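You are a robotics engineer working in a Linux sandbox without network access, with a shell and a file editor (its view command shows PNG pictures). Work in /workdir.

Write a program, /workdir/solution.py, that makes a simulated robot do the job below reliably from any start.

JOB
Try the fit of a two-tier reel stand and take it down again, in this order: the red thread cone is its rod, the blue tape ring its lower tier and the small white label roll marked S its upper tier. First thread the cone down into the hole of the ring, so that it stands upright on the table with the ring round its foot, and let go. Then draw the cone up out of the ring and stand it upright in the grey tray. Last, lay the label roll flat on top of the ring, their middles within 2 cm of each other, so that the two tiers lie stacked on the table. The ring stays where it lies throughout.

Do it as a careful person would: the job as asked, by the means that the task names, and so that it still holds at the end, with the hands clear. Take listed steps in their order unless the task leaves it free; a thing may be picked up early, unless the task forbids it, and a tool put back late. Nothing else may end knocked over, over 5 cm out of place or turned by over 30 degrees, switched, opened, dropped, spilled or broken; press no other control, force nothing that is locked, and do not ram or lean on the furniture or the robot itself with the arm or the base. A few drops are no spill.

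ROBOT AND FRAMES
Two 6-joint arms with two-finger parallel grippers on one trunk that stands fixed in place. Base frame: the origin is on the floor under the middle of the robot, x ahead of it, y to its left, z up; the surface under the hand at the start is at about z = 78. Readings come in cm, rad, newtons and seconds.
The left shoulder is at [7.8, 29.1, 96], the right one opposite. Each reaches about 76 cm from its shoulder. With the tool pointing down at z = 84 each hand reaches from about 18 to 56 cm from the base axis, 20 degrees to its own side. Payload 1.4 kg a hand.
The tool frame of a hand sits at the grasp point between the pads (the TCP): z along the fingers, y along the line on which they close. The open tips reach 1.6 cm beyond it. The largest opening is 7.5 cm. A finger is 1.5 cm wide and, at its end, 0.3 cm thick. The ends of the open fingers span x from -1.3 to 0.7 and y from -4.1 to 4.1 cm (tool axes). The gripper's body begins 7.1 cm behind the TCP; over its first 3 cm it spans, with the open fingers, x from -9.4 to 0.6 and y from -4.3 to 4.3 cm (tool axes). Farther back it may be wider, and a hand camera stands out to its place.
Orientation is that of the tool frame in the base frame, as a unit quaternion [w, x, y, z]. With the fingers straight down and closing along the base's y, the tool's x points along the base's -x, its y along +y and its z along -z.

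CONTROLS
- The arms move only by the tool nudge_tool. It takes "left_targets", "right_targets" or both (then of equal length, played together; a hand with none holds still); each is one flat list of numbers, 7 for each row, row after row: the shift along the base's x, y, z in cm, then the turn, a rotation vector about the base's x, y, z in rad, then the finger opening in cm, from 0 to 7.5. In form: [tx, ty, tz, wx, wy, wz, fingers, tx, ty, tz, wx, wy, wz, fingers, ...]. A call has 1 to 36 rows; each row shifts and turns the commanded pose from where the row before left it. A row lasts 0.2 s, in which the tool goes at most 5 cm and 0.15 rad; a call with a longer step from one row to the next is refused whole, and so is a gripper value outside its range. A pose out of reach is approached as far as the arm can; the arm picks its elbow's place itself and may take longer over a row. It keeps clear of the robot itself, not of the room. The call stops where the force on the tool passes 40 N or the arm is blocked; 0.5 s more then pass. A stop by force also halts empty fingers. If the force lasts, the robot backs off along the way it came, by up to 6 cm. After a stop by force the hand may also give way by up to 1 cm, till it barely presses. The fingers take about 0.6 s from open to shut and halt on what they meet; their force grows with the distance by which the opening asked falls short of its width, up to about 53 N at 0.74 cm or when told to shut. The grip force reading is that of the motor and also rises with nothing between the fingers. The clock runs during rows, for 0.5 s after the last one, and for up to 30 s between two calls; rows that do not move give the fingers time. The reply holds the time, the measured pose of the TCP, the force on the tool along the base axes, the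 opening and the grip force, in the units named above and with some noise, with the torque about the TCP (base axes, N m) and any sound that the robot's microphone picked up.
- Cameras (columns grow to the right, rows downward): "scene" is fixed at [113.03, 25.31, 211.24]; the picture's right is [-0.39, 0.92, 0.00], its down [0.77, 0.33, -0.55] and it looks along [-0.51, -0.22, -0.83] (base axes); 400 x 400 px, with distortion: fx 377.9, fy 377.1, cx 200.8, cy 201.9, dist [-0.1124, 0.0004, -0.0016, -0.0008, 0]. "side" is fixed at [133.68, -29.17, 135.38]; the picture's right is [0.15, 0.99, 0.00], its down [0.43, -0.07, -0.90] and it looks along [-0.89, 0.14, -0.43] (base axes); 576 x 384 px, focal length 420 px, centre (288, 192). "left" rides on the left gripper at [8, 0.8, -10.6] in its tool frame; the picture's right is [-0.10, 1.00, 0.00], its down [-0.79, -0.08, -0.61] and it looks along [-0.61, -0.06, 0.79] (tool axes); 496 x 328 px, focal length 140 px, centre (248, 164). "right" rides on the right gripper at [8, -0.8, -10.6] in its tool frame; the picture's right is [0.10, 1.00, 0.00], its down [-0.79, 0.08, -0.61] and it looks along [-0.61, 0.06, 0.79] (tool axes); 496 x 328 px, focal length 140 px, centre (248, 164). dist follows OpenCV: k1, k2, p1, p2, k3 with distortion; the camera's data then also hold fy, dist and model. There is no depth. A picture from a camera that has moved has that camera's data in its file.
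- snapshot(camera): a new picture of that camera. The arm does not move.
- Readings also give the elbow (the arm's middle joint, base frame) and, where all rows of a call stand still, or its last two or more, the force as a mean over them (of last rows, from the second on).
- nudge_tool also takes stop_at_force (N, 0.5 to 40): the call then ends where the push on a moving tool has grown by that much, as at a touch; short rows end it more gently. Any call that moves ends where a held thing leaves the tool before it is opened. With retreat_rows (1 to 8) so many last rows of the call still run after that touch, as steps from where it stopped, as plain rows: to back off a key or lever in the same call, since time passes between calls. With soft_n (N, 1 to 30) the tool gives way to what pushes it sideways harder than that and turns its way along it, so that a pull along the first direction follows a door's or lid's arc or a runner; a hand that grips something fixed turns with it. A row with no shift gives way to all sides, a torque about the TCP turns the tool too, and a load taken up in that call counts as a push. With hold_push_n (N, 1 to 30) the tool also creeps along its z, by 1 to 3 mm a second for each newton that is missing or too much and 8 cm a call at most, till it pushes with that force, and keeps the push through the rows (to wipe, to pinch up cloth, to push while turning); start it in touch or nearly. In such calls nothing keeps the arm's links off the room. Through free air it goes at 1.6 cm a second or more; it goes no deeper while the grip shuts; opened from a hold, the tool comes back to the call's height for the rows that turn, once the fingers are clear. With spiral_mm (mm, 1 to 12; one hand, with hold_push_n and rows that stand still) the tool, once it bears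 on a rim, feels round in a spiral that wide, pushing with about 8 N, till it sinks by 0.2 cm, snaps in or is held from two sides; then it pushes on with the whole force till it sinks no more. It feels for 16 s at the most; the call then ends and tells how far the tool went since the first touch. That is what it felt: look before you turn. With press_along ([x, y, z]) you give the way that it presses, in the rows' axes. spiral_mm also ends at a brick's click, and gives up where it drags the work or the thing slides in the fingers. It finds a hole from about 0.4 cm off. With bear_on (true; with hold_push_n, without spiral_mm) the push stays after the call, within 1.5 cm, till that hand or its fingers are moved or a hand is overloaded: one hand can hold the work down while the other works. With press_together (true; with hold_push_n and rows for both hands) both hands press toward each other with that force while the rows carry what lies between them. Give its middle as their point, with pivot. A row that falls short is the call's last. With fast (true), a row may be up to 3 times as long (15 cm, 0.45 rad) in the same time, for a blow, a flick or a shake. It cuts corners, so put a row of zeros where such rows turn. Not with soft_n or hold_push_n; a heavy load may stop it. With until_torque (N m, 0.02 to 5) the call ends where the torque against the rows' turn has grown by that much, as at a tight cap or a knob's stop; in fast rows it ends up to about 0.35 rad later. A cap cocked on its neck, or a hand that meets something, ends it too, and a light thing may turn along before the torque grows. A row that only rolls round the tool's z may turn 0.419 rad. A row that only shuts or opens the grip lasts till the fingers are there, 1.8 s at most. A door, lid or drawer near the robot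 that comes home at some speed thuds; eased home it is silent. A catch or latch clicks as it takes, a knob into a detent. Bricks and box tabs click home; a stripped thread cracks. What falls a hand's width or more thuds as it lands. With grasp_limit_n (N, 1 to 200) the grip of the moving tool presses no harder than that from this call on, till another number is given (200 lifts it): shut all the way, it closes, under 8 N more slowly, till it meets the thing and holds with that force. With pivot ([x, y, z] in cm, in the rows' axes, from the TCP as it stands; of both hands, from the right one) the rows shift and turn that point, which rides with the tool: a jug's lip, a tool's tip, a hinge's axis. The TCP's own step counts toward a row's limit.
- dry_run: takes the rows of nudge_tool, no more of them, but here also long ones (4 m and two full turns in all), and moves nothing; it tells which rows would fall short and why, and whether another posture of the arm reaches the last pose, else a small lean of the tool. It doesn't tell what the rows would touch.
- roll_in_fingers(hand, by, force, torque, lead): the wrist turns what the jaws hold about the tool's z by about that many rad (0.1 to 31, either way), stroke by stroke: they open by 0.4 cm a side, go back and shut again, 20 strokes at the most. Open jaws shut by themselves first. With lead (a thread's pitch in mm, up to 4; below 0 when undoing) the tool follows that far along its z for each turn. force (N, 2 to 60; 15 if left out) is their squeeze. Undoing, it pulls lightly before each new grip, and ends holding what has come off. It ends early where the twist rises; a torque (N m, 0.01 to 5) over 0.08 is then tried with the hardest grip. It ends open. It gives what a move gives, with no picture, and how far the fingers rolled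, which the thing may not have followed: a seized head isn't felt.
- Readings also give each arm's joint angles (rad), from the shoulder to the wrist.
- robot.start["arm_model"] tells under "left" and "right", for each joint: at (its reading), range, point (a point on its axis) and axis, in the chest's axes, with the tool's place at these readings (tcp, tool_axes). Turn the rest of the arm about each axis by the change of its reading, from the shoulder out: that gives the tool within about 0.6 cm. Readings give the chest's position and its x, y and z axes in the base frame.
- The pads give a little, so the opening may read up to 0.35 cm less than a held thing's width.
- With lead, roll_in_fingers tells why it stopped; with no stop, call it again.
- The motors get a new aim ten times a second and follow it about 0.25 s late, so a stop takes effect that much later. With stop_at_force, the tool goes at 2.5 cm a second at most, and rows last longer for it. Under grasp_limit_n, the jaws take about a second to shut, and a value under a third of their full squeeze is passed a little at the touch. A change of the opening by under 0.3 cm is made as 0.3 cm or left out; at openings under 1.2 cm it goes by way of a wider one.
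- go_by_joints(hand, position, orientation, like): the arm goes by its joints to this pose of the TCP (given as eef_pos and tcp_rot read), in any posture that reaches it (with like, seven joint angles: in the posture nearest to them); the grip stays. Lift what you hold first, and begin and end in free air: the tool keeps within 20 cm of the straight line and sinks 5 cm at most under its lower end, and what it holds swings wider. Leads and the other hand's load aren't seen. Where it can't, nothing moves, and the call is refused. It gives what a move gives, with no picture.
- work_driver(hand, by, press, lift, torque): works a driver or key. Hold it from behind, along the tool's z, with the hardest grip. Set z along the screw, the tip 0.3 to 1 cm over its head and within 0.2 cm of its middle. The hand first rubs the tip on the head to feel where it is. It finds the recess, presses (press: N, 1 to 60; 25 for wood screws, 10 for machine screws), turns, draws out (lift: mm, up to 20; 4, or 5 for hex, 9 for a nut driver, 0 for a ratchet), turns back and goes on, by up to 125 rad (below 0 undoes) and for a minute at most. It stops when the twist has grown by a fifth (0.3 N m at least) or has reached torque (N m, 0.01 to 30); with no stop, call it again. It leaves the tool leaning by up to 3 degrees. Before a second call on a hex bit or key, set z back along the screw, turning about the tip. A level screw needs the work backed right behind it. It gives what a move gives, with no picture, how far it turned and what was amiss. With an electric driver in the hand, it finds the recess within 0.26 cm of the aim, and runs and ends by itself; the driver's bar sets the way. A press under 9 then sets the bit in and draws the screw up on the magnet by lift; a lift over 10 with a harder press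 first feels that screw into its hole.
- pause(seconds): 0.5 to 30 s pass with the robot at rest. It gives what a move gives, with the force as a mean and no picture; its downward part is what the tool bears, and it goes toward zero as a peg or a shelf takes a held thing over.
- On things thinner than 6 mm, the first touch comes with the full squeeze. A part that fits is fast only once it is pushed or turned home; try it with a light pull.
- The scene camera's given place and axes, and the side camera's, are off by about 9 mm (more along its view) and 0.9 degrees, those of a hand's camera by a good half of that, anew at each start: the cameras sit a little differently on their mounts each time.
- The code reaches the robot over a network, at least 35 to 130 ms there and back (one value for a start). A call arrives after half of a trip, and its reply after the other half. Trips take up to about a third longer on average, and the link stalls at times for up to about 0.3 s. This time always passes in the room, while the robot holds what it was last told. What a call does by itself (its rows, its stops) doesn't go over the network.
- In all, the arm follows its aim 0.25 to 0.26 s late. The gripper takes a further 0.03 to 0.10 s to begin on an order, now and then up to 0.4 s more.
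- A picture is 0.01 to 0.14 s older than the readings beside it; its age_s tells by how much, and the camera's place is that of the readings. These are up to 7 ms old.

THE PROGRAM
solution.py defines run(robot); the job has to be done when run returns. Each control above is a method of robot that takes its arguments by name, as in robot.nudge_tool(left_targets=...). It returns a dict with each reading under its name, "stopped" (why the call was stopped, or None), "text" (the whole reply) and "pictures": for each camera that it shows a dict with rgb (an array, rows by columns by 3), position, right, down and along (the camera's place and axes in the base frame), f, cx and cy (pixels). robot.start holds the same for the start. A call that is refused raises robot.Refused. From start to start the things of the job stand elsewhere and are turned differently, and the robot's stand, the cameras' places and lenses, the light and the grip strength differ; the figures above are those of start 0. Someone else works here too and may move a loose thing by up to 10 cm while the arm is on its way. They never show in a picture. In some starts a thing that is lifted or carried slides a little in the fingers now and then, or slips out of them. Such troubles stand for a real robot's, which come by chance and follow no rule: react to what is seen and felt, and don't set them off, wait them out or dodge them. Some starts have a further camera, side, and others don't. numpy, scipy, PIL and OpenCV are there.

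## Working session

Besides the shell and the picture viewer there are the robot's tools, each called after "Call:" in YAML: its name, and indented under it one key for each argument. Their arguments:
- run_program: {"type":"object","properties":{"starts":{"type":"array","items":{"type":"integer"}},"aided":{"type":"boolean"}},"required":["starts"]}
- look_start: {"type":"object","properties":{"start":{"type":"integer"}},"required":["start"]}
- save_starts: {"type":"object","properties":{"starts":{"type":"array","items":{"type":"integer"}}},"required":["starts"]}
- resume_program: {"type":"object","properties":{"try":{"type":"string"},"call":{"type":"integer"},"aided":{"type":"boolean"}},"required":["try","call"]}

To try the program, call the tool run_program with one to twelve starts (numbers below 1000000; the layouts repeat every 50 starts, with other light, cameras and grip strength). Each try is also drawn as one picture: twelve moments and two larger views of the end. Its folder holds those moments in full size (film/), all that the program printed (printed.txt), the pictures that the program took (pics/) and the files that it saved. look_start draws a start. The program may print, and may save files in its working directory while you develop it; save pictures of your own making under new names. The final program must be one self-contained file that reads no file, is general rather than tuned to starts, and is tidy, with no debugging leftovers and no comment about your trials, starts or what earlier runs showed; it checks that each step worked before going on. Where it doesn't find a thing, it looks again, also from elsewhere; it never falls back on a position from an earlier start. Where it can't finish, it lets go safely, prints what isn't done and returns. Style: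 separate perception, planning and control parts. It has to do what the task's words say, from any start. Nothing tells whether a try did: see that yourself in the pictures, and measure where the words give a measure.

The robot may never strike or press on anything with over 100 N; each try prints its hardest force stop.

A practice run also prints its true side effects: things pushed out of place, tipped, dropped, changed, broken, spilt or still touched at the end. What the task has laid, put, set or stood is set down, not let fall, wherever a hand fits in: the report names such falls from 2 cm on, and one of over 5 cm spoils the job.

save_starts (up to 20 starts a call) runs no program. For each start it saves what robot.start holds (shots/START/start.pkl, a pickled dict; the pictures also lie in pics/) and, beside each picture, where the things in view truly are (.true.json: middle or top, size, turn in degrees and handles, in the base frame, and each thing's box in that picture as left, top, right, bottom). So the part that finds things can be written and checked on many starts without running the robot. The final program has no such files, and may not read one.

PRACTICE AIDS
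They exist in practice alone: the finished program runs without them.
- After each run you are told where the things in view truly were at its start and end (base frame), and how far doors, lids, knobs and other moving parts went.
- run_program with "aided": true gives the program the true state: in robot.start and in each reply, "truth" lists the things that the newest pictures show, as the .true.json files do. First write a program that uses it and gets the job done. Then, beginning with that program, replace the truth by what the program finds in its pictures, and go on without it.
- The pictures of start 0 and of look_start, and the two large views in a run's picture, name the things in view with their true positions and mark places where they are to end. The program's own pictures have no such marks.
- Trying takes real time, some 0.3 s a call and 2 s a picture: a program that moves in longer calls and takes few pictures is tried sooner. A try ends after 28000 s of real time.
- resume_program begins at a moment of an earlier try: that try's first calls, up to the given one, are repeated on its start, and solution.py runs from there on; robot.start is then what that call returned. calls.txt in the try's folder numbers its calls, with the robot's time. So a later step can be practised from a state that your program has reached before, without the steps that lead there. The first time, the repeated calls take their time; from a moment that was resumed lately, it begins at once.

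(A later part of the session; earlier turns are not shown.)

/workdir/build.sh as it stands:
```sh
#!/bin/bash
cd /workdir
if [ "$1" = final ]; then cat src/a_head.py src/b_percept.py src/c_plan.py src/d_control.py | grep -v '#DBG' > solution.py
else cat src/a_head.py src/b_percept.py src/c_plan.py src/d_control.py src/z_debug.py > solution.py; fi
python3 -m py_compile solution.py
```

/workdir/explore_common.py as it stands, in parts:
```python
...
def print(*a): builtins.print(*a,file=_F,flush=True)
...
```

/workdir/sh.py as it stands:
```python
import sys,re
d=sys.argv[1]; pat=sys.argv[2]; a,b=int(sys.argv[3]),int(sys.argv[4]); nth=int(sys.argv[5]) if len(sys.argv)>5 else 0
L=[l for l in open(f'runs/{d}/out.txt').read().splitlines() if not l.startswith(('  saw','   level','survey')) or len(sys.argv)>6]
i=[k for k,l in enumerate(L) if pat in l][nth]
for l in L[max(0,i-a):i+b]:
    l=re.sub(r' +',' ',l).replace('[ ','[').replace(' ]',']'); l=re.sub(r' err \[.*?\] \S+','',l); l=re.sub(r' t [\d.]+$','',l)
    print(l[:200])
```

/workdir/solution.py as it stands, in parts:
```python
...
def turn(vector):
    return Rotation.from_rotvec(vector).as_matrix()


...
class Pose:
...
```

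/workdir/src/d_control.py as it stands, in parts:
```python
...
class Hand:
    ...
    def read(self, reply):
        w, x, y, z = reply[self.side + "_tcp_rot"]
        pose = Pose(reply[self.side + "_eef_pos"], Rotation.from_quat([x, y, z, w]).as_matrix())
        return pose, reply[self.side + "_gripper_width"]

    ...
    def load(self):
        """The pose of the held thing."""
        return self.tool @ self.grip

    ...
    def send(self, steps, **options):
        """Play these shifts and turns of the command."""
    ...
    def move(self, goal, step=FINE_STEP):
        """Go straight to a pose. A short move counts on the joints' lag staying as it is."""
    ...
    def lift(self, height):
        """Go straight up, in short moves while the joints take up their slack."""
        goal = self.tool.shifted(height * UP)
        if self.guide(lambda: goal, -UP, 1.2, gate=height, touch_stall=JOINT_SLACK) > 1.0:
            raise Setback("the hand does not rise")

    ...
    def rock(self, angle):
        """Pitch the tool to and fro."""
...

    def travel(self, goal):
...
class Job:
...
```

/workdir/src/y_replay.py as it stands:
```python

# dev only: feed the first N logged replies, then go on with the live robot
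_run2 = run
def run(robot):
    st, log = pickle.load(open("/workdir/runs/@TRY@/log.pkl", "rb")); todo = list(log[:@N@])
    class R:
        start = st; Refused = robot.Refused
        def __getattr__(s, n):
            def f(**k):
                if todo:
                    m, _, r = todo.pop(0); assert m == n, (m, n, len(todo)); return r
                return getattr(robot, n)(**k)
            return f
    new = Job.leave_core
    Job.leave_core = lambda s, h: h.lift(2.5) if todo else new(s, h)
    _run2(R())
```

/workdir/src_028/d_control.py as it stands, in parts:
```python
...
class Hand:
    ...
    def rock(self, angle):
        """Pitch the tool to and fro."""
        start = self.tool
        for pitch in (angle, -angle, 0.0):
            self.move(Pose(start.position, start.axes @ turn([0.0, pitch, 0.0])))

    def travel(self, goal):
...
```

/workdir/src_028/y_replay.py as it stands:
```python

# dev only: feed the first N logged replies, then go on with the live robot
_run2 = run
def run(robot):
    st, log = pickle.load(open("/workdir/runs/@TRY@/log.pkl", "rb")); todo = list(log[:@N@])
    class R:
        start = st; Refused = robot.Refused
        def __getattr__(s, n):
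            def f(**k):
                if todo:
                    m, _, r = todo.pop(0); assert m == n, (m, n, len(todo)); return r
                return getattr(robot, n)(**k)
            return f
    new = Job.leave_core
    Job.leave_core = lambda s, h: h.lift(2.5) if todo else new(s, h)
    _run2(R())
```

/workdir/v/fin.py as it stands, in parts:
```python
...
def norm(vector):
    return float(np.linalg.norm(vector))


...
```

Call:
resume_program:
  try: "028_start209"
  call: 185
  aided: true

```text
start 209: the program ran to its end; ended at 230 s after 27 calls; force stops 0; side effects: none; picture: runs/029_start209/film.png
truly, at the start (base frame, cm): thread cone middle [36.3, 4.7, 83.9], turned -151.0 degrees; olive table leaf top [46.5, -8.0, 78.0], turned -90.0 degrees; label tray top [55.8, 33.4, 78.4], turned -33.0 degrees; label roll middle [48.3, -34.0, 80.9], turned -170.0 degrees; masking tape middle [55.8, -11.2, 79.2], turned -90.0 degrees; sorting tray middle [55.8, 33.4, 80.0], turned -33.0 degrees
truly, at the end (base frame, cm): thread cone middle [57.5, 31.8, 84.3], turned -106.0 degrees; olive table leaf top [46.5, -8.0, 78.0], turned -90.0 degrees; label tray top [55.8, 33.4, 78.4], turned -33.0 degrees; label roll middle [56.6, -11.4, 83.4], turned -145.0 degrees; masking tape middle [55.7, -11.1, 79.2], turned -90.0 degrees; sorting tray middle [55.8, 33.4, 80.0], turned -33.0 degrees
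```

```bash
cd /workdir && python3 sh.py 029_start209 'LOOK 185' 0 70 0 | grep -v '^guide' | cut -c1-150
```

```text
LOOK 185 right tcp [54.25 -8.51 86.44] roll* [55.41 -10.68 80.54] ax[0.4 -0.4] T[55.6, -11.1] z80.5 t1 | ring [55.58 -10.67 78.] T[55.7, -11.1] z78.0 
 send [0. 0. 0.] moved [0.05 0.01 0.04] lead [-0.43 0.85 0.32] F [-4.5, -2.7, -2.9] w 5.18 0.0
 send [0. 0. 0.6] moved [-0.03 -0.02 0.34] lead [-0.4 0.87 0.58] F [1.0, 0.6, -2.8] w 5.18 0.0
 send [0.03 0.02 0.86] moved [-0.07 -0.02 0.33] lead [-0.3 0.91 1.11] F [-10.8, -4.8, -3.9] w 5.18 0.1
 send [0.1 0.04 0.53] moved [0.25 0.08 0.91] lead [-0.45 0.87 0.73] F [8.3, 3.1, -1.2] w 5.18 0.1
hanging? [55.82 -11.24 82.1] 0.82 1.6
 send [0. 0. -0.96] moved [-0.01 0. -0.82] lead [-0.44 0.87 0.59] F [-1.2, -1.5, -1.7] w 5.18 0.1
 send [0.01 -0. -0.6] moved [0.13 0.06 -0.31] lead [-0.56 0.81 0.3] F [3.6, 1.7, -0.7] w 5.18 0.1
 send [-0.12 -0.06 -0.47] moved [-0.03 -0.02 -0.48] lead [-0.64 0.76 0.31] F [9.8, 3.5, 0.6] w 5.18 0.0
 send [0. 0. 0.] moved [0.29 0.12 1.21] lead [-0.93 0.64 -0.9] F [-10.3, -5.8, -1.1] w 5.18 0.1
 send [-0.29 -0.12 -1.21] moved [0.42 0.13 -0.25] lead [-1.64 0.39 -1.8] F [4.7, 2.7, 5.4] w 5.18 0.1
 send [-0.71 -0.25 -0.96] moved [0.01 -0.06 -0.01] lead [-1.8 0.2 -1.8] F [-5.6, -2.4, 4.0] w 5.18 0.1
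 send [0. 0. 0.6] moved [-0.68 -0.28 -0.18] lead [-1.12 0.48 -1.02] F [-8.6, -4.2, 1.2] w 5.18 0.7
 send [0.68 0.28 0.6] moved [0.28 0.15 -0.39] lead [-0.72 0.61 -0.03] F [2.0, 1.0, 0.1] w 5.18 0.2
 send [0.4 0.13 0.6] moved [0.18 0.17 0.07] lead [-0.5 0.57 0.5] F [6.9, 2.6, 1.1] w 5.18 0.0
 send [0.22 -0.04 0.6] moved [0.01 -0.07 -0.34] lead [-0.29 0.6 1.44] F [4.1, 1.6, -0.5] w 5.18 0.1
 send [0.21 0.03 0.6] moved [0.22 -0.03 0.47] lead [-0.3 0.66 1.57] F [11.9, 4.9, 1.0] w 5.18 0.1
 send [-0.01 0.06 0.6] moved [-0.18 -0.02 0.14] lead [-0.13 0.74 1.8] F [1.2, -0.1, -1.8] w 5.18 0.0
 send [0.17 0.08 0.6] moved [0.35 0.18 1.] lead [-0.31 0.64 1.4] F [-1.6, -1.5, -2.1] w 5.18 0.1
 send [-0.18 -0.1 0.43] moved [-0.03 -0.07 0.35] lead [-0.46 0.61 1.48] F [4.0, 1.7, 0.3] w 5.18 0.1
hanging? [56.51 -10.98 80.44] 0.97 0.0
 send [0. 0. 0.6] moved [-0.07 -0.05 0.63] lead [-0.39 0.66 1.45] F [-4.0, -1.3, -3.0] w 5.18 0.0
 send [0.07 0.05 0.87] moved [0.13 0.02 1.03] lead [-0.46 0.69 1.3] F [3.0, 1.1, -1.0] w 5.18 0.1
 send [-3.66 -1.61 4.] moved [-3.32 -1.43 4.37] lead [-0.79 0.5 0.93] F [-2.1, -0.7, -1.7] w 5.18 0.0
 send [-2.74 -1.21 3.52] moved [-2.79 -1.27 3.58] lead [-0.75 0.56 0.86] F [0.4, 1.0, -0.9] w 5.18 0.1
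 send [-3.89 -3.75 -0.06] moved [-3.97 -3.74 0.13] lead [-0.67 0.55 0.67] F [6.8, 4.0, 2.9] w 5.18 0.1
LOOK 211 right tcp [45.17 -14.67 98.14] roll [56.42 -11.61 80.45] T[56.6, -11.4] z80.5 t0 | ring [55.64 -11.28 78.] T[55.7, -11.1] z78.0 t0
placed? True [0.78 -0.34]
 send [-14.81 -28.82 4.19] moved [-14.85 -28.73 4.39] lead [-0.64 0.47 0.47] F [-3.7, 2.8, -5.2] w 5.18 0.0
```

```bash
cd /workdir && python3 - <<'EOF'
p='src/d_control.py'; s=open(p).read()
old='''        start = self.tool
        for pitch in (angle, -angle, 0.0):
            self.move(Pose(start.position, start.axes @ turn([0.0, pitch, 0.0])))
'''
new='''        step = np.append(np.zeros(3), angle / 3 * self.reading.axes[:, 1])
        for steps in ([step] * 3, [-step] * 6, [step] * 3):
            self.send(steps)
'''
assert s.count(old)==1; open(p,'w').write(s.replace(old,new))
s=open('src/y_replay.py').read()
s=s.replace("    _run2(R())","    new = Job.leave_core\n    Job.leave_core = lambda s, h: h.lift(2.5) if todo else new(s, h)\n    _run2(R())")
open('src/y_replay.py','w').write(s)
EOF
./build.sh && sed 's/@TRY@/028_start209/; s/@N@/185/' src/y_replay.py >> solution.py && python3 -m py_compile solution.py
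```

```text
(no output)
```

Call:
resume_program:
  try: "028_start209"
  call: 185
  aided: true

```text
start 209: the program ran to its end; ended at 227 s after 22 calls; force stops 0; side effects: none; picture: runs/030_start209/film.png
truly, at the start (base frame, cm): thread cone middle [36.3, 4.7, 83.9], turned -151.0 degrees; olive table leaf top [46.5, -8.0, 78.0], turned -90.0 degrees; label tray top [55.8, 33.4, 78.4], turned -33.0 degrees; label roll middle [48.3, -34.0, 80.9], turned -170.0 degrees; masking tape middle [55.8, -11.2, 79.2], turned -90.0 degrees; sorting tray middle [55.8, 33.4, 80.0], turned -33.0 degrees
truly, at the end (base frame, cm): thread cone middle [57.5, 31.8, 84.3], turned -106.0 degrees; olive table leaf top [46.5, -8.0, 78.0], turned -90.0 degrees; label tray top [55.8, 33.4, 78.4], turned -33.0 degrees; label roll middle [56.2, -11.4, 83.4], turned -146.0 degrees; masking tape middle [55.7, -11.1, 79.2], turned -90.0 degrees; sorting tray middle [55.8, 33.4, 80.0], turned -33.0 degrees
```

```bash
cd /workdir && python3 sh.py 030_start209 'hanging' 0 70 0 | grep -v '^guide' | cut -c1-130 | head -24; ./build.sh && sed 's/@TRY@/023_start161/; s/@N@/196/' src/y_replay.py >> solution.py && python3 -m py_compile solution.py
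```

```text
hanging? [55.76 -11.24 81.6] 0.9 1.1
 send [0. 0. -0.66] moved [-0.03 0.01 -0.48] lead [-0.44 0.8 1.06] F [5.1, 2.4, -0.6] w 5.18 0.1
 send [0.03 -0.01 -0.6] moved [0.07 -0.03 -0.38] lead [-0.48 0.82 0.84] F [7.0, 2.6, -1.8] w 5.18 0.0
 send [-0.04 0.02 -0.23] moved [-0.03 0.01 -0.21] lead [-0.49 0.83 0.81] F [3.6, 1.8, -1.8] w 5.18 0.1
 send [0. 0. 0.] moved [0.09 0.14 0.6] lead [-0.58 0.69 0.21] F [-0.5, 0.1, -2.2] w 5.18 0.1
 send [0. 0. 0.] moved [0.42 -0.06 -0.15] lead [-1. 0.75 0.36] F [10.4, 4.4, -0.5] w 5.18 0.0
 send [0. 0. 0.] moved [0.14 0.18 1.02] lead [-1.14 0.57 -0.66] F [1.6, 0.2, 0.1] w 5.18 0.1
 send [0. 0. 0.6] moved [-0.08 -0.08 0.38] lead [-1.06 0.65 -0.44] F [-6.3, -1.9, -1.9] w 5.18 0.0
 send [0.08 0.08 0.82] moved [0.1 0.05 0.75] lead [-1.08 0.68 -0.37] F [-6.5, -2.9, -2.0] w 5.18 0.1
hanging? [56.1 -10.91 80.37] 1.0 0.0
 send [0. 0. 0.6] moved [0.16 -0.06 0.64] lead [-1.24 0.75 -0.41] F [-9.3, -5.0, -3.4] w 5.18 0.1
 send [-0.16 0.06 0.86] moved [-0.21 0.06 0.55] lead [-1.18 0.75 -0.1] F [-3.8, -1.8, -2.0] w 5.18 0.1
 send [0.05 0. 0.31] moved [0.01 0. 0.33] lead [-1.14 0.75 -0.12] F [-8.2, -4.8, -2.6] w 5.18 0.0
 send [-3.66 -1.62 4.] moved [-3.35 -1.47 3.71] lead [-1.44 0.6 0.17] F [10.6, 3.7, 1.3] w 5.18 0.2
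 send [-4.8 -5.55 3.56] moved [-5.03 -5.44 3.74] lead [-1.21 0.49 -0.01] F [7.1, 3.2, 2.2] w 5.18 0.2
LOOK 206 right tcp [46.45 -15.17 98.] roll [56.09 -11.55 80.45] T[56.2, -11.4] z80.5 t0 | ring [55.63 -11.24 78.] T[55.7, -11.1] z
placed? True [0.45 -0.32]
 send [-15.55 -28.25 5.01] moved [-15.6 -28.39 5.21] lead [-1.17 0.63 -0.21] F [-1.7, 1.3, -3.1] w 5.18 0.1
```

Call:
resume_program:
  try: "023_start161"
  call: 196
  aided: true

```text
start 161: the program ran to its end; ended at 233 s after 20 calls; force stops 0; side effects: none; picture: runs/031_start161/film.png
truly, at the start (base frame, cm): thread cone middle [35.5, 4.6, 83.9], turned -171.0 degrees; olive table leaf top [41.5, -13.0, 78.0], turned -90.0 degrees; label tray top [52.4, 23.6, 78.4], turned -174.0 degrees; label roll middle [44.2, -22.9, 80.9], turned -6.0 degrees; masking tape middle [52.2, -3.6, 79.2], turned -90.0 degrees; sorting tray middle [52.4, 23.6, 80.0], turned -174.0 degrees
truly, at the end (base frame, cm): thread cone middle [52.6, 23.5, 84.3], turned -137.0 degrees; olive table leaf top [41.5, -13.0, 78.0], turned -90.0 degrees; label tray top [52.4, 23.6, 78.4], turned -173.0 degrees; label roll middle [52.8, -3.9, 83.4], turned 6.0 degrees; masking tape middle [52.2, -3.6, 79.2], turned -90.0 degrees; sorting tray middle [52.4, 23.6, 80.0], turned -173.0 degrees
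```

```bash
cd /workdir && python3 sh.py 031_start161 'hanging' 0 70 0 | grep -v '^guide' | cut -c1-130 | head -24
```

```text
hanging? [52.98 -4.07 81.84] 0.86 1.35
 send [0. 0. -0.81] moved [0.29 0.25 0.05] lead [-0.57 0.11 0.3] F [0.4, -0.2, -0.2] w 5.19 0.1
 send [-0.29 -0.25 -0.84] moved [-0.49 -0.38 -1.4] lead [-0.37 0.24 0.86] F [5.3, 3.8, 0.4] w 5.18 0.1
 send [0. 0. 0.] moved [0.14 0.03 0.48] lead [-0.51 0.21 0.38] F [2.0, 1.4, -0.7] w 5.19 0.1
 send [0. 0. 0.] moved [0.12 0.15 -0.43] lead [-0.63 0.06 0.81] F [5.5, 3.0, 0.3] w 5.19 0.1
 send [0. 0. 0.] moved [0.25 0.12 1.15] lead [-0.88 -0.06 -0.34] F [-0.2, 0.0, 0.5] w 5.19 0.1
 send [0. 0. 0.6] moved [-0.01 -0.04 0.36] lead [-0.87 -0.02 -0.1] F [-5.1, -2.4, -0.7] w 5.19 0.1
 send [0.01 0.04 0.84] moved [-0.01 0.04 0.83] lead [-0.85 -0.02 -0.09] F [-10.6, -6.9, -1.8] w 5.19 0.1
hanging? [52.87 -3.94 80.37] 0.97 0.0
 send [0. 0. 0.6] moved [-0.02 -0.15 0.36] lead [-0.83 0.12 0.15] F [-4.8, -2.4, -2.2] w 5.19 0.0
 send [0.02 0.15 0.96] moved [0.04 0.17 0.7] lead [-0.85 0.1 0.41] F [-7.7, -5.6, -3.8] w 5.19 0.0
 send [-0.02 -0.02 0.44] moved [-0.05 0. 0.38] lead [-0.83 0.07 0.47] F [-2.8, -2.4, -1.5] w 5.19 0.1
 send [-3.37 -2.15 4.] moved [-3.09 -2.02 3.78] lead [-1.11 -0.05 0.69] F [6.9, 4.2, 0.7] w 5.19 0.0
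 send [-4.33 -5.72 3.21] moved [-4.48 -5.45 3.46] lead [-0.97 -0.32 0.44] F [4.0, 3.0, 1.0] w 5.19 0.1
LOOK 215 right tcp [43.58 -8.73 97.55] roll [52.75 -4.26 80.45] T[52.8, -3.9] z80.5 t0 | ring [52.26 -3.82 78.] T[52.2, -3.6] z78.
placed? True [0.49 -0.43]
 send [-12.91 -33.9 5.01] moved [-12.89 -34.03 5.33] lead [-0.99 -0.19 0.12] F [-2.1, 1.9, -3.2] w 5.19 0.3
```

```bash
cd /workdir && cat > audit.py <<'EOF'
import sys,glob,pickle,numpy as np
N={'thread cone':'cone','label roll':'roll','masking tape':'ring','sorting tray':'tray'}
for a in sys.argv[1:]:
  for d in sorted(glob.glob(f'runs/{a}_*'),key=lambda x:int(x.split('start')[1])):
    st,log=pickle.load(open(d+'/log.pkl','rb')); T={}; ev=[]; op={'left':7.5,'right':7.5}; fmax=0; first={}
    def upd(r):
        for t in r.get('truth',[]):
            if t['name'] in N: T[N[t['name']]]=(np.array(t['centre']),t.get('tilt')); first.setdefault(N[t['name']],np.array(t['centre']))
    upd(st); pos={s:np.array(st[s+'_eef_pos']) for s in op}
    for i,(n,k,r) in enumerate(log):
        P=dict(T); upd(r)
        if r.get('heard'): ev.append(f"HEARD@{i+1}")
        if n!='nudge_tool': continue
        s='left' if 'left_targets' in k else 'right'; o=k[s+'_targets'][-1]; th='cone' if s=='left' else 'roll'
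        fmax=max(fmax,np.linalg.norm(r[s+'_wrist_force'])); dz=r[s+'_eef_pos'][2]-pos[s][2]; pos[s]=np.array(r[s+'_eef_pos'])
        if th in P:
            fall=P[th][0][2]-T[th][0][2]
            if op[s]==0 and o>0:
                e=f"{th} rel drop{fall:.1f} t{T[th][1]}"
                off=np.linalg.norm((T[th][0]-T['ring'][0])[:2])
                if off<8: e+=f" off{off:.1f} z{T[th][0][2]}"
                ev.append(e)
            elif fall>0.6 and fall+min(dz,0)>0.6: ev.append(f"{th} FELL/SLID {fall+min(dz,0):.1f}@{i+1}")
            elif o>0 and -fall>0.6: ev.append(f"{th} ROSE-OPEN {-fall:.1f}@{i+1}")
        op[s]=o
    print(d[5:],'Fmax %.0f'%fmax,'tray %.1f'%np.linalg.norm(T['tray'][0]-first['tray']),'|',' ; '.join(ev))
EOF
python3 audit.py 023 028; rm -rf src_032; cp -r src src_032; ./build.sh
```

```text
023_start53 Fmax 13 tray 0.0 | cone rel drop0.1 t0 off0.1 z83.9 ; cone FELL/SLID 3.1@91 ; cone rel drop0.5 t0 ; roll FELL/SLID 2.4@169 ; roll rel drop0.0 t0 ; roll rel drop0.0 t0 off0.0 z83.4
023_start58 Fmax 14 tray 0.0 | cone rel drop0.0 t0 off0.0 z83.9 ; cone rel drop0.0 t0 ; roll rel drop0.0 t0 off0.1 z83.4
023_start150 Fmax 11 tray 0.0 | cone rel drop0.1 t0 off0.1 z83.9 ; cone rel drop0.0 t0 ; roll rel drop0.1 t0 off0.6 z83.4
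023_start156 Fmax 16 tray 0.0 | cone rel drop0.1 t0 off0.2 z83.9 ; cone rel drop0.1 t0 ; roll rel drop0.0 t0 off0.4 z83.4
023_start161 Fmax 16 tray 0.0 | cone rel drop0.3 t0 off0.0 z83.9 ; cone rel drop0.3 t0 ; roll rel drop0.0 t0 off0.7 z83.4 ; roll ROSE-OPEN 0.7@200 ; roll ROSE-OPEN 1.0@201 ; roll ROSE-OPEN 4.4@204 ; roll ROSE-OPEN 3.6@205 ; roll ROSE-OPEN 1.2@209 ; HEARD@213 ; roll FELL/SLID 14.1@213 ; roll rel drop0.1 t0 off0.4 z83.4
023_start164 Fmax 9 tray 0.0 | cone rel drop0.2 t0 off0.1 z83.9 ; cone rel drop0.2 t0 ; roll rel drop0.0 t0 off0.7 z83.5
023_start167 Fmax 15 tray 0.0 | cone rel drop0.2 t0 off0.2 z83.9 ; cone rel drop0.1 t0 ; roll rel drop0.0 t0 off0.0 z83.4
023_start169 Fmax 16 tray 0.0 | cone rel drop0.1 t0 off0.1 z83.9 ; cone rel drop0.0 t0 ; roll rel drop0.0 t0 off0.2 z83.4
023_start172 Fmax 12 tray 0.0 | cone rel drop0.3 t0 off0.4 z83.9 ; cone rel drop0.3 t0 ; roll rel drop0.1 t0 off0.1 z83.4
023_start175 Fmax 14 tray 0.0 | cone rel drop0.2 t0 off0.2 z83.9 ; cone rel drop0.2 t0 ; roll rel drop0.0 t0 off0.4 z83.4
023_start177 Fmax 13 tray 0.0 | cone rel drop0.2 t0 off0.1 z83.9 ; cone rel drop0.2 t0 ; roll rel drop0.1 t0 off0.0 z83.4
023_start179 Fmax 15 tray 0.0 | cone rel drop0.0 t0 off0.2 z83.9 ; cone rel drop0.0 t0 ; roll rel drop0.0 t0 off0.2 z83.4
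028_start201 Fmax 17 tray 0.0 | cone rel drop0.1 t0 off0.1 z83.9 ; cone FELL/SLID 2.6@87 ; cone rel drop0.4 t0 off0.4 z83.9 ; cone rel drop0.1 t0 ; roll rel drop0.0 t0 off0.3 z83.4
028_start202 Fmax 12 tray 0.0 | cone rel drop0.1 t0 off0.2 z83.9 ; cone rel drop0.0 t0 ; roll rel drop0.0 t0 off0.5 z83.4
028_start205 Fmax 16 tray 0.0 | cone rel drop0.1 t0 off0.3 z83.9 ; cone rel drop0.1 t0 ; roll rel drop0.1 t0 off0.3 z83.4
028_start207 Fmax 17 tray 0.0 | cone rel drop0.2 t0 off0.4 z83.9 ; cone rel drop0.5 t0 ; roll rel drop0.1 t0 off0.1 z83.4
028_start209 Fmax 14 tray 0.0 | cone rel drop0.2 t0 off0.2 z83.9 ; cone FELL/SLID 0.6@92 ; cone FELL/SLID 0.7@109 ; cone rel drop0.4 t0 ; roll rel drop0.0 t1 off0.6 z83.5 ; roll ROSE-OPEN 0.7@189 ; roll ROSE-OPEN 0.9@192 ; roll ROSE-OPEN 3.8@194 ; roll ROSE-OPEN 3.9@195 ; roll ROSE-OPEN 6.2@200 ; roll ROSE-OPEN 5.5@207 ; roll ROSE-OPEN 5.6@214 ; roll ROSE-OPEN 1.0@225 ; roll ROSE-OPEN 4.5@229 ; roll ROSE-OPEN 6.0@235 ; roll ROSE-OPEN 0.7@245 ; roll ROSE-OPEN 1.0@250 ; roll ROSE-OPEN 4.4@253 ; HEARD@254 ; roll FELL/SLID 13.7@254 ; roll rel drop0.1 t0 off0.4 z83.4
028_start211 Fmax 14 tray 0.0 | cone rel drop0.0 t0 off0.1 z83.9 ; cone rel drop0.3 t0 ; roll rel drop0.0 t0 off0.6 z83.4
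028_start212 Fmax 11 tray 0.0 | cone rel drop0.0 t0 off0.1 z83.9 ; cone rel drop0.3 t0 ; roll rel drop0.0 t0 off0.5 z83.4
028_start214 Fmax 11 tray 0.0 | cone rel drop0.1 t0 off0.1 z83.9 ; cone rel drop0.0 t0 ; roll rel drop0.1 t0 off0.6 z83.4
028_start218 Fmax 19 tray 0.0 | cone rel drop0.3 t0 off0.0 z83.9 ; cone rel drop0.1 t0 ; roll rel drop0.1 t0 off0.1 z83.4
028_start221 Fmax 11 tray 0.0 | cone rel drop0.1 t0 off0.1 z83.9 ; cone rel drop0.1 t0 ; roll rel drop0.1 t0 off0.0 z83.4
028_start222 Fmax 16 tray 0.0 | cone rel drop0.2 t0 off0.4 z83.9 ; cone rel drop0.4 t0 ; roll rel drop0.0 t0 off0.1 z83.4
028_start223 Fmax 9 tray 0.0 | cone rel drop0.0 t0 off0.0 z83.9 ; cone rel drop0.0 t0 ; roll rel drop-0.1 t1 off0.5 z83.6
```

Call:
run_program:
  starts: [250,253,254,259,260,261,262,264,266,269,273,277]
  aided: true

```text
start 250: the program ran to its end; ended at 216 s after 206 calls; force stops 0; side effects: none; picture: runs/032_start250/film.png
truly, at the start (base frame, cm): thread cone middle [36.8, 19.2, 83.9], turned 40.0 degrees; olive table leaf top [41.5, -8.0, 78.0], turned -90.0 degrees; label tray top [51.5, 35.5, 78.4], turned 87.0 degrees; label roll middle [48.6, -39.3, 80.9], turned -61.0 degrees; masking tape middle [40.5, 2.6, 79.2], turned -90.0 degrees; sorting tray middle [51.5, 35.5, 80.0], turned 87.0 degrees
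truly, at the end (base frame, cm): thread cone middle [51.6, 35.1, 84.3], turned 60.0 degrees; olive table leaf top [41.5, -8.0, 78.0], turned -90.0 degrees; label tray top [51.5, 35.5, 78.4], turned 87.0 degrees; label roll middle [40.8, 2.3, 83.4], turned -3.0 degrees; masking tape middle [40.5, 2.6, 79.2], turned -90.0 degrees; sorting tray middle [51.5, 35.5, 80.0], turned 87.0 degrees
truly, parts that move: iron heat dial turns from 0 (shut) to 240 (open) degrees: 180 at the start, 180 to 180 on the way, 180 at the end

start 253: the program ran to its end; ended at 190 s after 196 calls; force stops 0; side effects: none; picture: runs/032_start253/film.png
truly, at the start (base frame, cm): thread cone middle [39.0, 13.6, 83.9], turned 15.0 degrees; olive table leaf top [46.5, -8.0, 78.0], turned -90.0 degrees; label tray top [48.8, 31.8, 78.4], turned 152.0 degrees; label roll middle [50.1, -21.3, 80.9], turned -22.0 degrees; masking tape middle [45.6, -2.6, 79.2], turned -90.0 degrees; sorting tray middle [48.8, 31.8, 80.0], turned 152.0 degrees
truly, at the end (base frame, cm): thread cone middle [49.2, 32.0, 84.3], turned 45.0 degrees; olive table leaf top [46.5, -8.0, 78.0], turned -90.0 degrees; label tray top [48.8, 31.8, 78.4], turned 152.0 degrees; label roll middle [45.7, -2.5, 83.4], turned 2.0 degrees; masking tape middle [45.6, -2.6, 79.2], turned -90.0 degrees; sorting tray middle [48.8, 31.8, 80.0], turned 152.0 degrees

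start 254: the program ran to its end; ended at 202 s after 192 calls; force stops 0; side effects: none; picture: runs/032_start254/film.png
truly, at the start (base frame, cm): thread cone middle [53.4, 11.2, 83.9], turned 168.0 degrees; olive table leaf top [51.5, -8.0, 78.0], turned -90.0 degrees; label tray top [59.1, 30.8, 78.4], turned -24.0 degrees; label roll middle [58.9, -28.3, 80.9], turned -136.0 degrees; masking tape middle [54.5, -4.0, 79.2], turned -90.0 degrees; sorting tray middle [59.1, 30.8, 80.0], turned -24.0 degrees
truly, at the end (base frame, cm): thread cone middle [59.3, 30.8, 84.3], turned -168.0 degrees; olive table leaf top [51.5, -8.0, 78.0], turned -90.0 degrees; label tray top [59.1, 30.8, 78.4], turned -24.0 degrees; label roll middle [54.7, -3.9, 83.4], turned -111.0 degrees; masking tape middle [54.5, -4.0, 79.2], turned -90.0 degrees; sorting tray middle [59.1, 30.8, 80.0], turned -24.0 degrees

start 259: the program ran to its end; ended at 212 s after 212 calls; force stops 0; side effects: none; picture: runs/032_start259/film.png
truly, at the start (base frame, cm): thread cone middle [36.3, 4.7, 83.9], turned -151.0 degrees; olive table leaf top [46.5, -8.0, 78.0], turned -90.0 degrees; label tray top [55.8, 33.4, 78.4], turned -33.0 degrees; label roll middle [48.3, -34.0, 80.9], turned -170.0 degrees; masking tape middle [55.8, -11.2, 79.2], turned -90.0 degrees; sorting tray middle [55.8, 33.4, 80.0], turned -33.0 degrees
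truly, at the end (base frame, cm): thread cone middle [56.3, 32.6, 84.3], turned -114.0 degrees; olive table leaf top [46.5, -8.0, 78.0], turned -90.0 degrees; label tray top [55.8, 33.4, 78.4], turned -33.0 degrees; label roll middle [56.2, -11.6, 83.4], turned -145.0 degrees; masking tape middle [55.8, -11.2, 79.2], turned -90.0 degrees; sorting tray middle [55.8, 33.4, 80.0], turned -33.0 degrees

start 260: the program ran to its end; ended at 298 s after 308 calls; force stops 0; side effects: none; picture: runs/032_start260/film.png
truly, at the start (base frame, cm): thread cone middle [41.9, -0.9, 83.9], turned 107.0 degrees; olive table leaf top [51.5, -8.0, 78.0], turned -90.0 degrees; label tray top [55.0, 31.9, 78.4], turned 28.0 degrees; label roll middle [58.2, -24.6, 80.9], turned 101.0 degrees; masking tape middle [53.1, 2.9, 79.2], turned -90.0 degrees; sorting tray middle [55.0, 31.9, 80.0], turned 28.0 degrees
truly, at the end (base frame, cm): thread cone middle [54.3, 32.0, 84.3], turned 147.0 degrees; olive table leaf top [51.5, -8.0, 78.0], turned -90.0 degrees; label tray top [55.0, 31.9, 78.4], turned 28.0 degrees; label roll middle [53.2, 3.0, 83.4], turned 130.0 degrees; masking tape middle [53.1, 2.9, 79.2], turned -90.0 degrees; sorting tray middle [55.0, 31.9, 80.0], turned 28.0 degrees

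start 261: the program ran to its end; ended at 202 s after 199 calls; force stops 0; side effects: none; picture: runs/032_start261/film.png
truly, at the start (base frame, cm): thread cone middle [35.5, 4.6, 83.9], turned -171.0 degrees; olive table leaf top [41.5, -13.0, 78.0], turned -90.0 degrees; label tray top [52.4, 23.6, 78.4], turned -174.0 degrees; label roll middle [44.2, -22.9, 80.9], turned -6.0 degrees; masking tape middle [52.2, -3.6, 79.2], turned -90.0 degrees; sorting tray middle [52.4, 23.6, 80.0], turned -174.0 degrees
truly, at the end (base frame, cm): thread cone middle [52.7, 23.7, 84.3], turned -108.0 degrees; olive table leaf top [41.5, -13.0, 78.0], turned -90.0 degrees; label tray top [52.4, 23.6, 78.4], turned -174.0 degrees; label roll middle [52.4, -3.8, 83.4], turned 14.0 degrees; masking tape middle [52.0, -3.4, 79.2], turned -90.0 degrees; sorting tray middle [52.4, 23.6, 80.0], turned -174.0 degrees

start 262: the program ran to its end; ended at 253 s after 234 calls; force stops 0; side effects: none; picture: runs/032_start262/film.png
truly, at the start (base frame, cm): thread cone middle [38.6, 12.2, 83.9], turned 132.0 degrees; olive table leaf top [46.5, -8.0, 78.0], turned -90.0 degrees; label tray top [45.3, 30.8, 78.4], turned -139.0 degrees; label roll middle [44.2, -37.5, 80.9], turned -69.0 degrees; masking tape middle [42.6, -3.4, 79.2], turned -90.0 degrees; sorting tray middle [45.3, 30.8, 80.0], turned -139.0 degrees
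truly, at the end (base frame, cm): thread cone middle [45.5, 31.2, 84.3], turned 162.0 degrees; olive table leaf top [46.5, -8.0, 78.0], turned -90.0 degrees; label tray top [45.3, 30.8, 78.4], turned -139.0 degrees; label roll middle [43.1, -3.6, 83.4], turned -19.0 degrees; masking tape middle [42.6, -3.4, 79.2], turned -90.0 degrees; sorting tray middle [45.3, 30.8, 80.0], turned -139.0 degrees

start 264: the program ran to its end; ended at 211 s after 199 calls; force stops 0; side effects: none; picture: runs/032_start264/film.png
truly, at the start (base frame, cm): thread cone middle [36.0, 16.3, 83.9], turned -87.0 degrees; olive table leaf top [41.5, -13.0, 78.0], turned -90.0 degrees; label tray top [50.0, 17.0, 78.4], turned -90.0 degrees; label roll middle [44.5, -28.6, 80.9], turned 87.0 degrees; masking tape middle [44.1, -6.3, 79.2], turned -90.0 degrees; sorting tray middle [50.0, 17.0, 80.0], turned -90.0 degrees
truly, at the end (base frame, cm): thread cone middle [52.0, 17.2, 84.3], turned -45.0 degrees; olive table leaf top [41.5, -13.0, 78.0], turned -90.0 degrees; label tray top [50.0, 17.0, 78.4], turned -90.0 degrees; label roll middle [44.6, -6.7, 83.4], turned 118.0 degrees; masking tape middle [44.1, -6.3, 79.2], turned -90.0 degrees; sorting tray middle [50.0, 17.0, 80.0], turned -90.0 degrees

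start 266: the program ran to its end; ended at 211 s after 196 calls; force stops 0; side effects: none; picture: runs/032_start266/film.png
truly, at the start (base frame, cm): thread cone middle [39.6, 14.6, 83.9], turned 17.0 degrees; olive table leaf top [46.5, -8.0, 78.0], turned -90.0 degrees; label tray top [55.1, 34.6, 78.4], turned -166.0 degrees; label roll middle [49.9, -30.3, 80.9], turned -32.0 degrees; masking tape middle [41.6, -4.0, 79.2], turned -90.0 degrees; sorting tray middle [55.1, 34.6, 80.0], turned -166.0 degrees
truly, at the end (base frame, cm): thread cone middle [54.7, 33.0, 84.3], turned 47.0 degrees; olive table leaf top [46.5, -8.0, 78.0], turned -90.0 degrees; label tray top [55.1, 34.6, 78.4], turned -166.0 degrees; label roll middle [41.6, -4.0, 83.4], turned 2.0 degrees; masking tape middle [41.6, -4.0, 79.2], turned -90.0 degrees; sorting tray middle [55.1, 34.6, 80.0], turned -166.0 degrees

start 269: the program ran to its end; ended at 225 s after 198 calls; force stops 0; side effects: none; picture: runs/032_start269/film.png
truly, at the start (base frame, cm): thread cone middle [47.3, 20.5, 83.9], turned -175.0 degrees; olive table leaf top [56.5, -8.0, 78.0], turned -90.0 degrees; label tray top [62.6, 28.7, 78.4], turned 75.0 degrees; label roll middle [55.6, -36.9, 80.9], turned -55.0 degrees; masking tape middle [48.2, -0.8, 79.2], turned -90.0 degrees
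truly, at the end (base frame, cm): thread cone middle [63.2, 29.4, 84.3], turned -163.0 degrees; olive table leaf top [56.5, -8.0, 78.0], turned -90.0 degrees; label tray top [62.6, 28.7, 78.4], turned 75.0 degrees; label roll middle [48.4, -0.7, 83.4], turned -11.0 degrees; masking tape middle [48.1, -0.8, 79.2], turned -90.0 degrees; sorting tray middle [62.6, 28.7, 80.0], turned 75.0 degrees

start 273: the program ran to its end; ended at 197 s after 204 calls; force stops 0; side effects: none; picture: runs/032_start273/film.png
truly, at the start (base frame, cm): thread cone middle [46.8, 13.2, 83.9], turned 49.0 degrees; olive table leaf top [46.5, -3.0, 78.0], turned -90.0 degrees; label tray top [44.6, 33.9, 78.4], turned -161.0 degrees; label roll middle [47.2, -17.6, 80.9], turned -65.0 degrees; masking tape middle [41.5, 0.1, 79.2], turned -90.0 degrees; sorting tray middle [44.6, 33.9, 80.0], turned -161.0 degrees
truly, at the end (base frame, cm): thread cone middle [45.4, 33.6, 84.3], turned 68.0 degrees; olive table leaf top [46.5, -3.0, 78.0], turned -90.0 degrees; label tray top [44.6, 33.9, 78.4], turned -161.0 degrees; label roll middle [41.5, 0.2, 83.4], turned -40.0 degrees; masking tape middle [41.5, 0.1, 79.2], turned -90.0 degrees; sorting tray middle [44.6, 33.9, 80.0], turned -161.0 degrees

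start 277: the program ran to its end; ended at 206 s after 196 calls; force stops 0; side effects: none; picture: runs/032_start277/film.png
truly, at the start (base frame, cm): thread cone middle [37.7, 3.1, 83.9], turned -54.0 degrees; olive table leaf top [41.5, -13.0, 78.0], turned -90.0 degrees; label tray top [42.2, 20.2, 78.4], turned -1.0 degrees; label roll middle [51.1, -29.3, 80.9], turned -110.0 degrees; masking tape middle [39.4, -11.5, 79.2], turned -90.0 degrees; sorting tray middle [42.2, 20.2, 80.0], turned -1.0 degrees
truly, at the end (base frame, cm): thread cone middle [41.6, 20.1, 84.3], turned -25.0 degrees; olive table leaf top [41.5, -13.0, 78.0], turned -90.0 degrees; label tray top [42.2, 20.2, 78.4], turned -1.0 degrees; label roll middle [39.5, -11.6, 83.4], turned -81.0 degrees; masking tape middle [39.4, -11.5, 79.2], turned -90.0 degrees; sorting tray middle [42.2, 20.2, 80.0], turned -1.0 degrees
```

```bash
cd /workdir && python3 summ.py 032; python3 audit.py 032
```

```text
032_start250 206  ringmove 0.0 roll-ring 0.4 z83.4 t0 m0.94 T24 !the thread cone has moved T24 P+[-0.120.11] T24 P+[-0.090.18] m0.99 T24 P+[0.34-0.33]
032_start253 196  ringmove 0.0 roll-ring 0.1 z83.4 t0 m0.94 T24 P+[-0.10.04] T24 P+[0.230.44] m0.99 T24 P+[0.060.13]
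032_start254 192  ringmove 0.0 roll-ring 0.2 z83.4 t0 m0.94 T36 P+[-0.340.27] T30 P+[0.20.44] m0.96 T25 P+[0.120.03]
032_start259 212  ringmove 0.0 roll-ring 0.6 z83.4 t0 m0.95 T52 P+[-0.490.48] T41 P+[0.710.02] m0.96 T24 P+[0.33-0.52]
032_start260 308  ringmove 0.0 roll-ring 0.1 z83.4 t0 m0.97 T27 P+[-0.190.17] T24 P+[-0.450.46] m0.93 T26 !the label roll has slipped out of the fingers T31 !the label roll has slipped out of the fingers T30 !the label roll has slipped out of the fingers T30 P+[0.060.04]
032_start261 199  ringmove 0.3 roll-ring 0.6 z83.4 t0 m0.96 T33 !the thread cone has moved T26 P+[-0.410.44] T26 P+[-0.40.46] m0.98 T24 P+[0.33-0.43]
032_start262 234  ringmove 0.0 roll-ring 0.5 z83.4 t0 m0.96 T24 P+[-0.050.18] T24 P+[-0.230.33] m0.98 T24 !the label roll has slipped out of the fingers T24 P+[0.48-0.13]
032_start264 199  ringmove 0.0 roll-ring 0.6 z83.4 t0 m0.96 T24 !the thread cone has moved T24 P+[-0.240.14] T24 P+[0.510.04] m0.98 T24 P+[0.52-0.27]
032_start266 196  ringmove 0.0 roll-ring 0.0 z83.4 t0 m0.98 T24 P+[-0.130.13] T24 P+[-0.36-0.3] m0.93 T24 P+[-0.1-0.17]
032_start269 198  ringmove 0.1 roll-ring 0.3 z83.4 t0 m0.95 T24 P+[-0.220.03] T29 P+[0.270.54] m0.97 T24 P+[0.270.11]
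032_start273 204  ringmove 0.0 roll-ring 0.1 z83.4 t0 m0.98 T24 !the thread cone has moved T24 P+[-0.110.18] T24 P+[0.090.01] m0.98 T24 P+[0.060.11]
032_start277 196  ringmove 0.0 roll-ring 0.1 z83.4 t0 m0.96 T25 !the thread cone has moved T24 P+[-0.160.12] T24 P+[-0.39-0.21] m0.98 T24 P+[0.05-0.1]
032_start250 Fmax 8 tray 0.0 | cone rel drop0.1 t0 off0.0 z83.9 ; cone rel drop0.0 t0 ; roll rel drop0.2 t0 off0.4 z83.4
032_start253 Fmax 12 tray 0.0 | cone rel drop0.1 t0 off0.1 z83.9 ; cone rel drop0.1 t0 ; roll rel drop0.0 t0 off0.1 z83.4
032_start254 Fmax 16 tray 0.0 | cone rel drop0.2 t0 off0.0 z83.9 ; cone rel drop0.3 t0 ; roll rel drop0.0 t0 off0.1 z83.4
032_start259 Fmax 17 tray 0.0 | cone rel drop0.2 t0 off0.2 z83.9 ; cone rel drop0.4 t0 ; roll rel drop0.0 t0 off0.6 z83.4
032_start260 Fmax 16 tray 0.0 | cone rel drop0.1 t0 off0.0 z83.9 ; cone rel drop0.0 t0 ; roll FELL/SLID 3.9@165 ; roll rel drop0.0 t0 ; roll rel drop0.0 t0 ; roll FELL/SLID 3.3@241 ; roll rel drop0.0 t0 ; roll rel drop0.1 t0 off0.1 z83.4
032_start261 Fmax 16 tray 0.0 | cone rel drop0.2 t0 off0.3 z83.9 ; cone rel drop0.3 t0 ; roll rel drop0.0 t0 off0.6 z83.4
032_start262 Fmax 11 tray 0.0 | cone rel drop0.2 t0 off0.2 z83.9 ; cone rel drop0.2 t0 ; roll FELL/SLID 3.9@171 ; roll rel drop0.0 t0 ; roll rel drop0.0 t0 off0.5 z83.4
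032_start264 Fmax 11 tray 0.0 | cone rel drop0.1 t0 off0.1 z83.9 ; cone rel drop0.3 t0 ; roll rel drop0.0 t0 off0.6 z83.4
032_start266 Fmax 10 tray 0.0 | cone rel drop0.0 t0 off0.1 z83.9 ; cone rel drop0.2 t0 ; roll rel drop0.1 t0 off0.0 z83.4
032_start269 Fmax 14 tray 0.0 | cone rel drop0.2 t0 off0.2 z83.9 ; cone rel drop0.0 t0 ; roll rel drop0.0 t0 off0.3 z83.4
032_start273 Fmax 13 tray 0.0 | cone FELL/SLID 0.7@49 ; cone rel drop0.0 t0 off0.1 z83.9 ; cone rel drop0.2 t0 ; roll rel drop0.0 t0 off0.1 z83.4
032_start277 Fmax 11 tray 0.0 | cone rel drop0.0 t0 off0.1 z83.9 ; cone rel drop0.3 t0 ; roll rel drop0.0 t0 off0.1 z83.4
```

```bash
cd /workdir && for k in 0 1 2; do python3 sh.py 032_start260 'SETBACK' 26 1 $k | grep -v '^guide' | cut -c1-150 | tail -11; echo; done; python3 sh.py 032_start262 'SETBACK' 26 1 0 | grep -v '^guide' | cut -c1-150 | tail -8
```

```text
 send [0.54 0.01 0.81] moved [0.47 0.04 0.42] lead [1. -0.15 1.7] F [6.4, 1.2, -3.2] w 3.63 37.0
 send [0.07 -0.03 1.2] moved [0.22 0.05 0.84] lead [0.85 -0.23 1.8] F [7.0, 1.3, -4.0] w 3.63 35.9
 send [-0.15 -0.08 1.2] moved [0.01 -0.19 1.26] lead [0.69 -0.12 1.74] F [4.9, 1.3, -3.6] w 3.63 36.2
 send [-0.16 0.11 1.1] moved [-0.28 0.05 1.02] lead [0.8 -0.05 1.8] F [-0.2, -0.8, -4.1] w 3.63 35.8
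LOOK 160 right tcp [57.48 -22.34 87.8] roll* [58.14 -24.86 81.77] ax[-0.2 -0.] T[58.1, -24.7] z81.6 t0 | ring [53.96 3.35 78.] T[53.1, 2.9] z78.0 t0
 send [-0.26 1.46 0.09] moved [-0.13 1.22 0.24] lead [0.67 0.18 1.65] F [1.6, -0.7, -4.2] w 3.63 36.6
LOOK 162 right tcp [57.34 -21.14 88.02] roll* [58.06 -23.65 81.99] ax[-0.2 -0.1] T[58.0, -23.7] z81.9 t0 | ring [53.81 3.44 78.] T[53.1, 2.9] z78.0 t0
 send [-0.58 2.92 -0.14] moved [-0.58 2.87 0.04] lead [0.67 0.23 1.47] F [4.0, 0.7, -3.0] w 3.63 36.1
LOOK 164 right tcp [56.75 -18.31 87.91] roll* [57.61 -20.77 81.87] ax[-0.3 -0.2] T[57.5, -20.7] z81.9 t0 | ring [53.54 2.99 78.] T[53.1, 2.9] z78.0 t0
 send [-1.26 5.8 -0.01] moved [0.21 2.1 1.04] lead [0. 0. 0.] F [-0.2, -0.6, -0.3] w 0.0 17.1 stopped in row 5 (right hand): the held thing left the t
!! SETBACK the label roll has slipped out of the fingers

 send [0.12 -0.08 -0.19] moved [0.16 0.04 -0.21] lead [-0.06 -0.6 -1.1] F [-4.5, 0.0, 0.4] w 5.17 0.1
LOOK 194 right tcp [56.33 -16.08 83.93] roll [57.26 -18.73 78.] T[57.1, -18.4] z78.0 t0 | ring [53.45 2.65 78.] T[53.1, 2.9] z78.0 t0
 send [0. 0. 0.] moved [0.06 -0.05 0.07] lead [-0.11 -0.55 -1.17] F [-1.0, 0.5, 2.7] w 3.76 39.9
LOOK 196 right tcp [56.37 -16.14 83.95] roll* [57.26 -18.54 77.99] ax[-0.4 0.3] T[57.1, -18.2] z78.0 t0 | ring [53.39 2.66 78.] T[53.1, 2.9] z78.0 t0
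 send [0. 0. 0.6] moved [0.03 0.01 0.09] lead [-0.14 -0.56 -0.65] F [-4.3, -0.4, -1.9] w 3.76 39.5
 send [-0.03 -0.01 0.69] moved [-0.37 -0.09 0.16] lead [0.2 -0.48 -0.13] F [-0.6, 0.3, -0.4] w 3.61 40.9
 send [0.34 0.08 0.85] moved [-0.1 -0.04 0.04] lead [0.65 -0.36 0.68] F [1.0, 0.7, -3.0] w 3.59 40.7
 send [0.44 0.12 0.89] moved [0.07 -0.04 0.01] lead [1.02 -0.2 1.55] F [-4.1, -0.5, -3.4] w 3.59 41.0
 send [0.37 0.16 0.9] moved [0.17 0.1 0.35] lead [1.22 -0.14 1.8] F [0.0, -0.3, -4.3] w 3.59 41.2
 send [0.2 0.06 1.2] moved [1.26 0.23 2.73] lead [0. 0. 0.] F [0.7, 0.4, 1.2] w 0.0 19.3 stopped in row 4 (right hand): the held thing left the tool; 
!! SETBACK the label roll has slipped out of the fingers

 send [0. 0. 0.] moved [0.09 -0.1 0.05] lead [-0.4 -0.25 -0.95] F [-0.8, 0.2, 2.4] w 3.78 39.9
LOOK 233 right tcp [56.59 -16.01 83.92] roll* [57.47 -18.4 77.99] ax[-0.4 0.2] T[57.3, -18.1] z78.0 t0 | ring [53.39 2.67 78.] T[53.1, 2.9] z78.0 t0
 send [0. 0. 0.6] moved [-0.04 0.11 0.03] lead [-0.36 -0.36 -0.38] F [-6.7, -2.1, -0.4] w 3.76 40.2
 send [0.04 -0.11 0.63] moved [-0.26 -0.17 0.18] lead [-0.06 -0.3 0.07] F [-0.3, 1.5, 2.4] w 3.69 34.6
 send [0.3 0.06 0.81] moved [-0.45 -0.08 0.15] lead [0.68 -0.16 0.73] F [-8.6, -1.9, -0.7] w 3.65 40.3
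 send [0.75 0.14 0.96] moved [0.4 0.08 0.26] lead [1.03 -0.1 1.43] F [-2.7, -1.1, -3.3] w 3.65 40.4
 send [0.35 0.06 1.2] moved [0.4 0.01 0.71] lead [0.97 -0.05 1.8] F [2.5, 1.5, -3.2] w 3.65 40.2
 send [-0.05 0.05 1.2] moved [0.06 0.1 1.15] lead [0.86 -0.1 1.8] F [0.7, 0.1, -4.4] w 3.65 40.2
 send [-0.11 -0.05 1.2] moved [-0.18 -0.09 1.02] lead [0.93 -0.06 1.8] F [-0.8, -0.2, -4.5] w 3.65 40.2
 send [0.07 0.04 0.36] moved [0.68 0.08 1.48] lead [0. 0. 0.] F [-7.6, -2.2, -1.7] w 0.0 18.6 stopped in row 1 (right hand): the held thing left the t
!! SETBACK the label roll has slipped out of the fingers

 send [-0.18 1.49 -0.05] moved [0.01 1.36 0.08] lead [0.54 -0.17 1.25] F [3.5, -0.9, -3.7] w 3.7 40.7
LOOK 166 right tcp [44.48 -33.85 87.99] roll* [44.38 -36.49 81.97] ax[0.2 -0.] T[44.1, -36.4] z81.9 t0
 send [-0.46 2.98 -0.12] moved [-0.11 3.14 0.19] lead [0.19 -0.33 0.94] F [3.8, -0.8, -3.6] w 3.7 40.8
LOOK 168 right tcp [44.35 -30.74 88.17] roll* [44.49 -33.38 82.14] ax[0. 0.] T[44.3, -33.4] z82.0 t0 | ring [41.13 -3.01 78.] T[42.6, -3.4] z78.0 t0
 send [-1.04 5.91 -0.29] moved [-1.2 5.66 -0.22] lead [0.35 -0.07 0.88] F [2.2, 0.1, -2.0] w 3.7 40.7
LOOK 170 right tcp [43.15 -25.1 87.76] roll* [43.68 -27.73 81.76] ax[0.1 0.4] T[43.4, -27.9] z81.8 t0 | ring [41.34 -3.25 78.] T[42.6, -3.4] z78.0 t0
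 send [-0.94 5.82 0.11] moved [-0.28 3.47 0.47] lead [0. 0. 0.] F [0.1, -0.1, -0.3] w 0.0 46.0 stopped in row 8 (right hand): the held thing left the 
!! SETBACK the label roll has slipped out of the fingers
```

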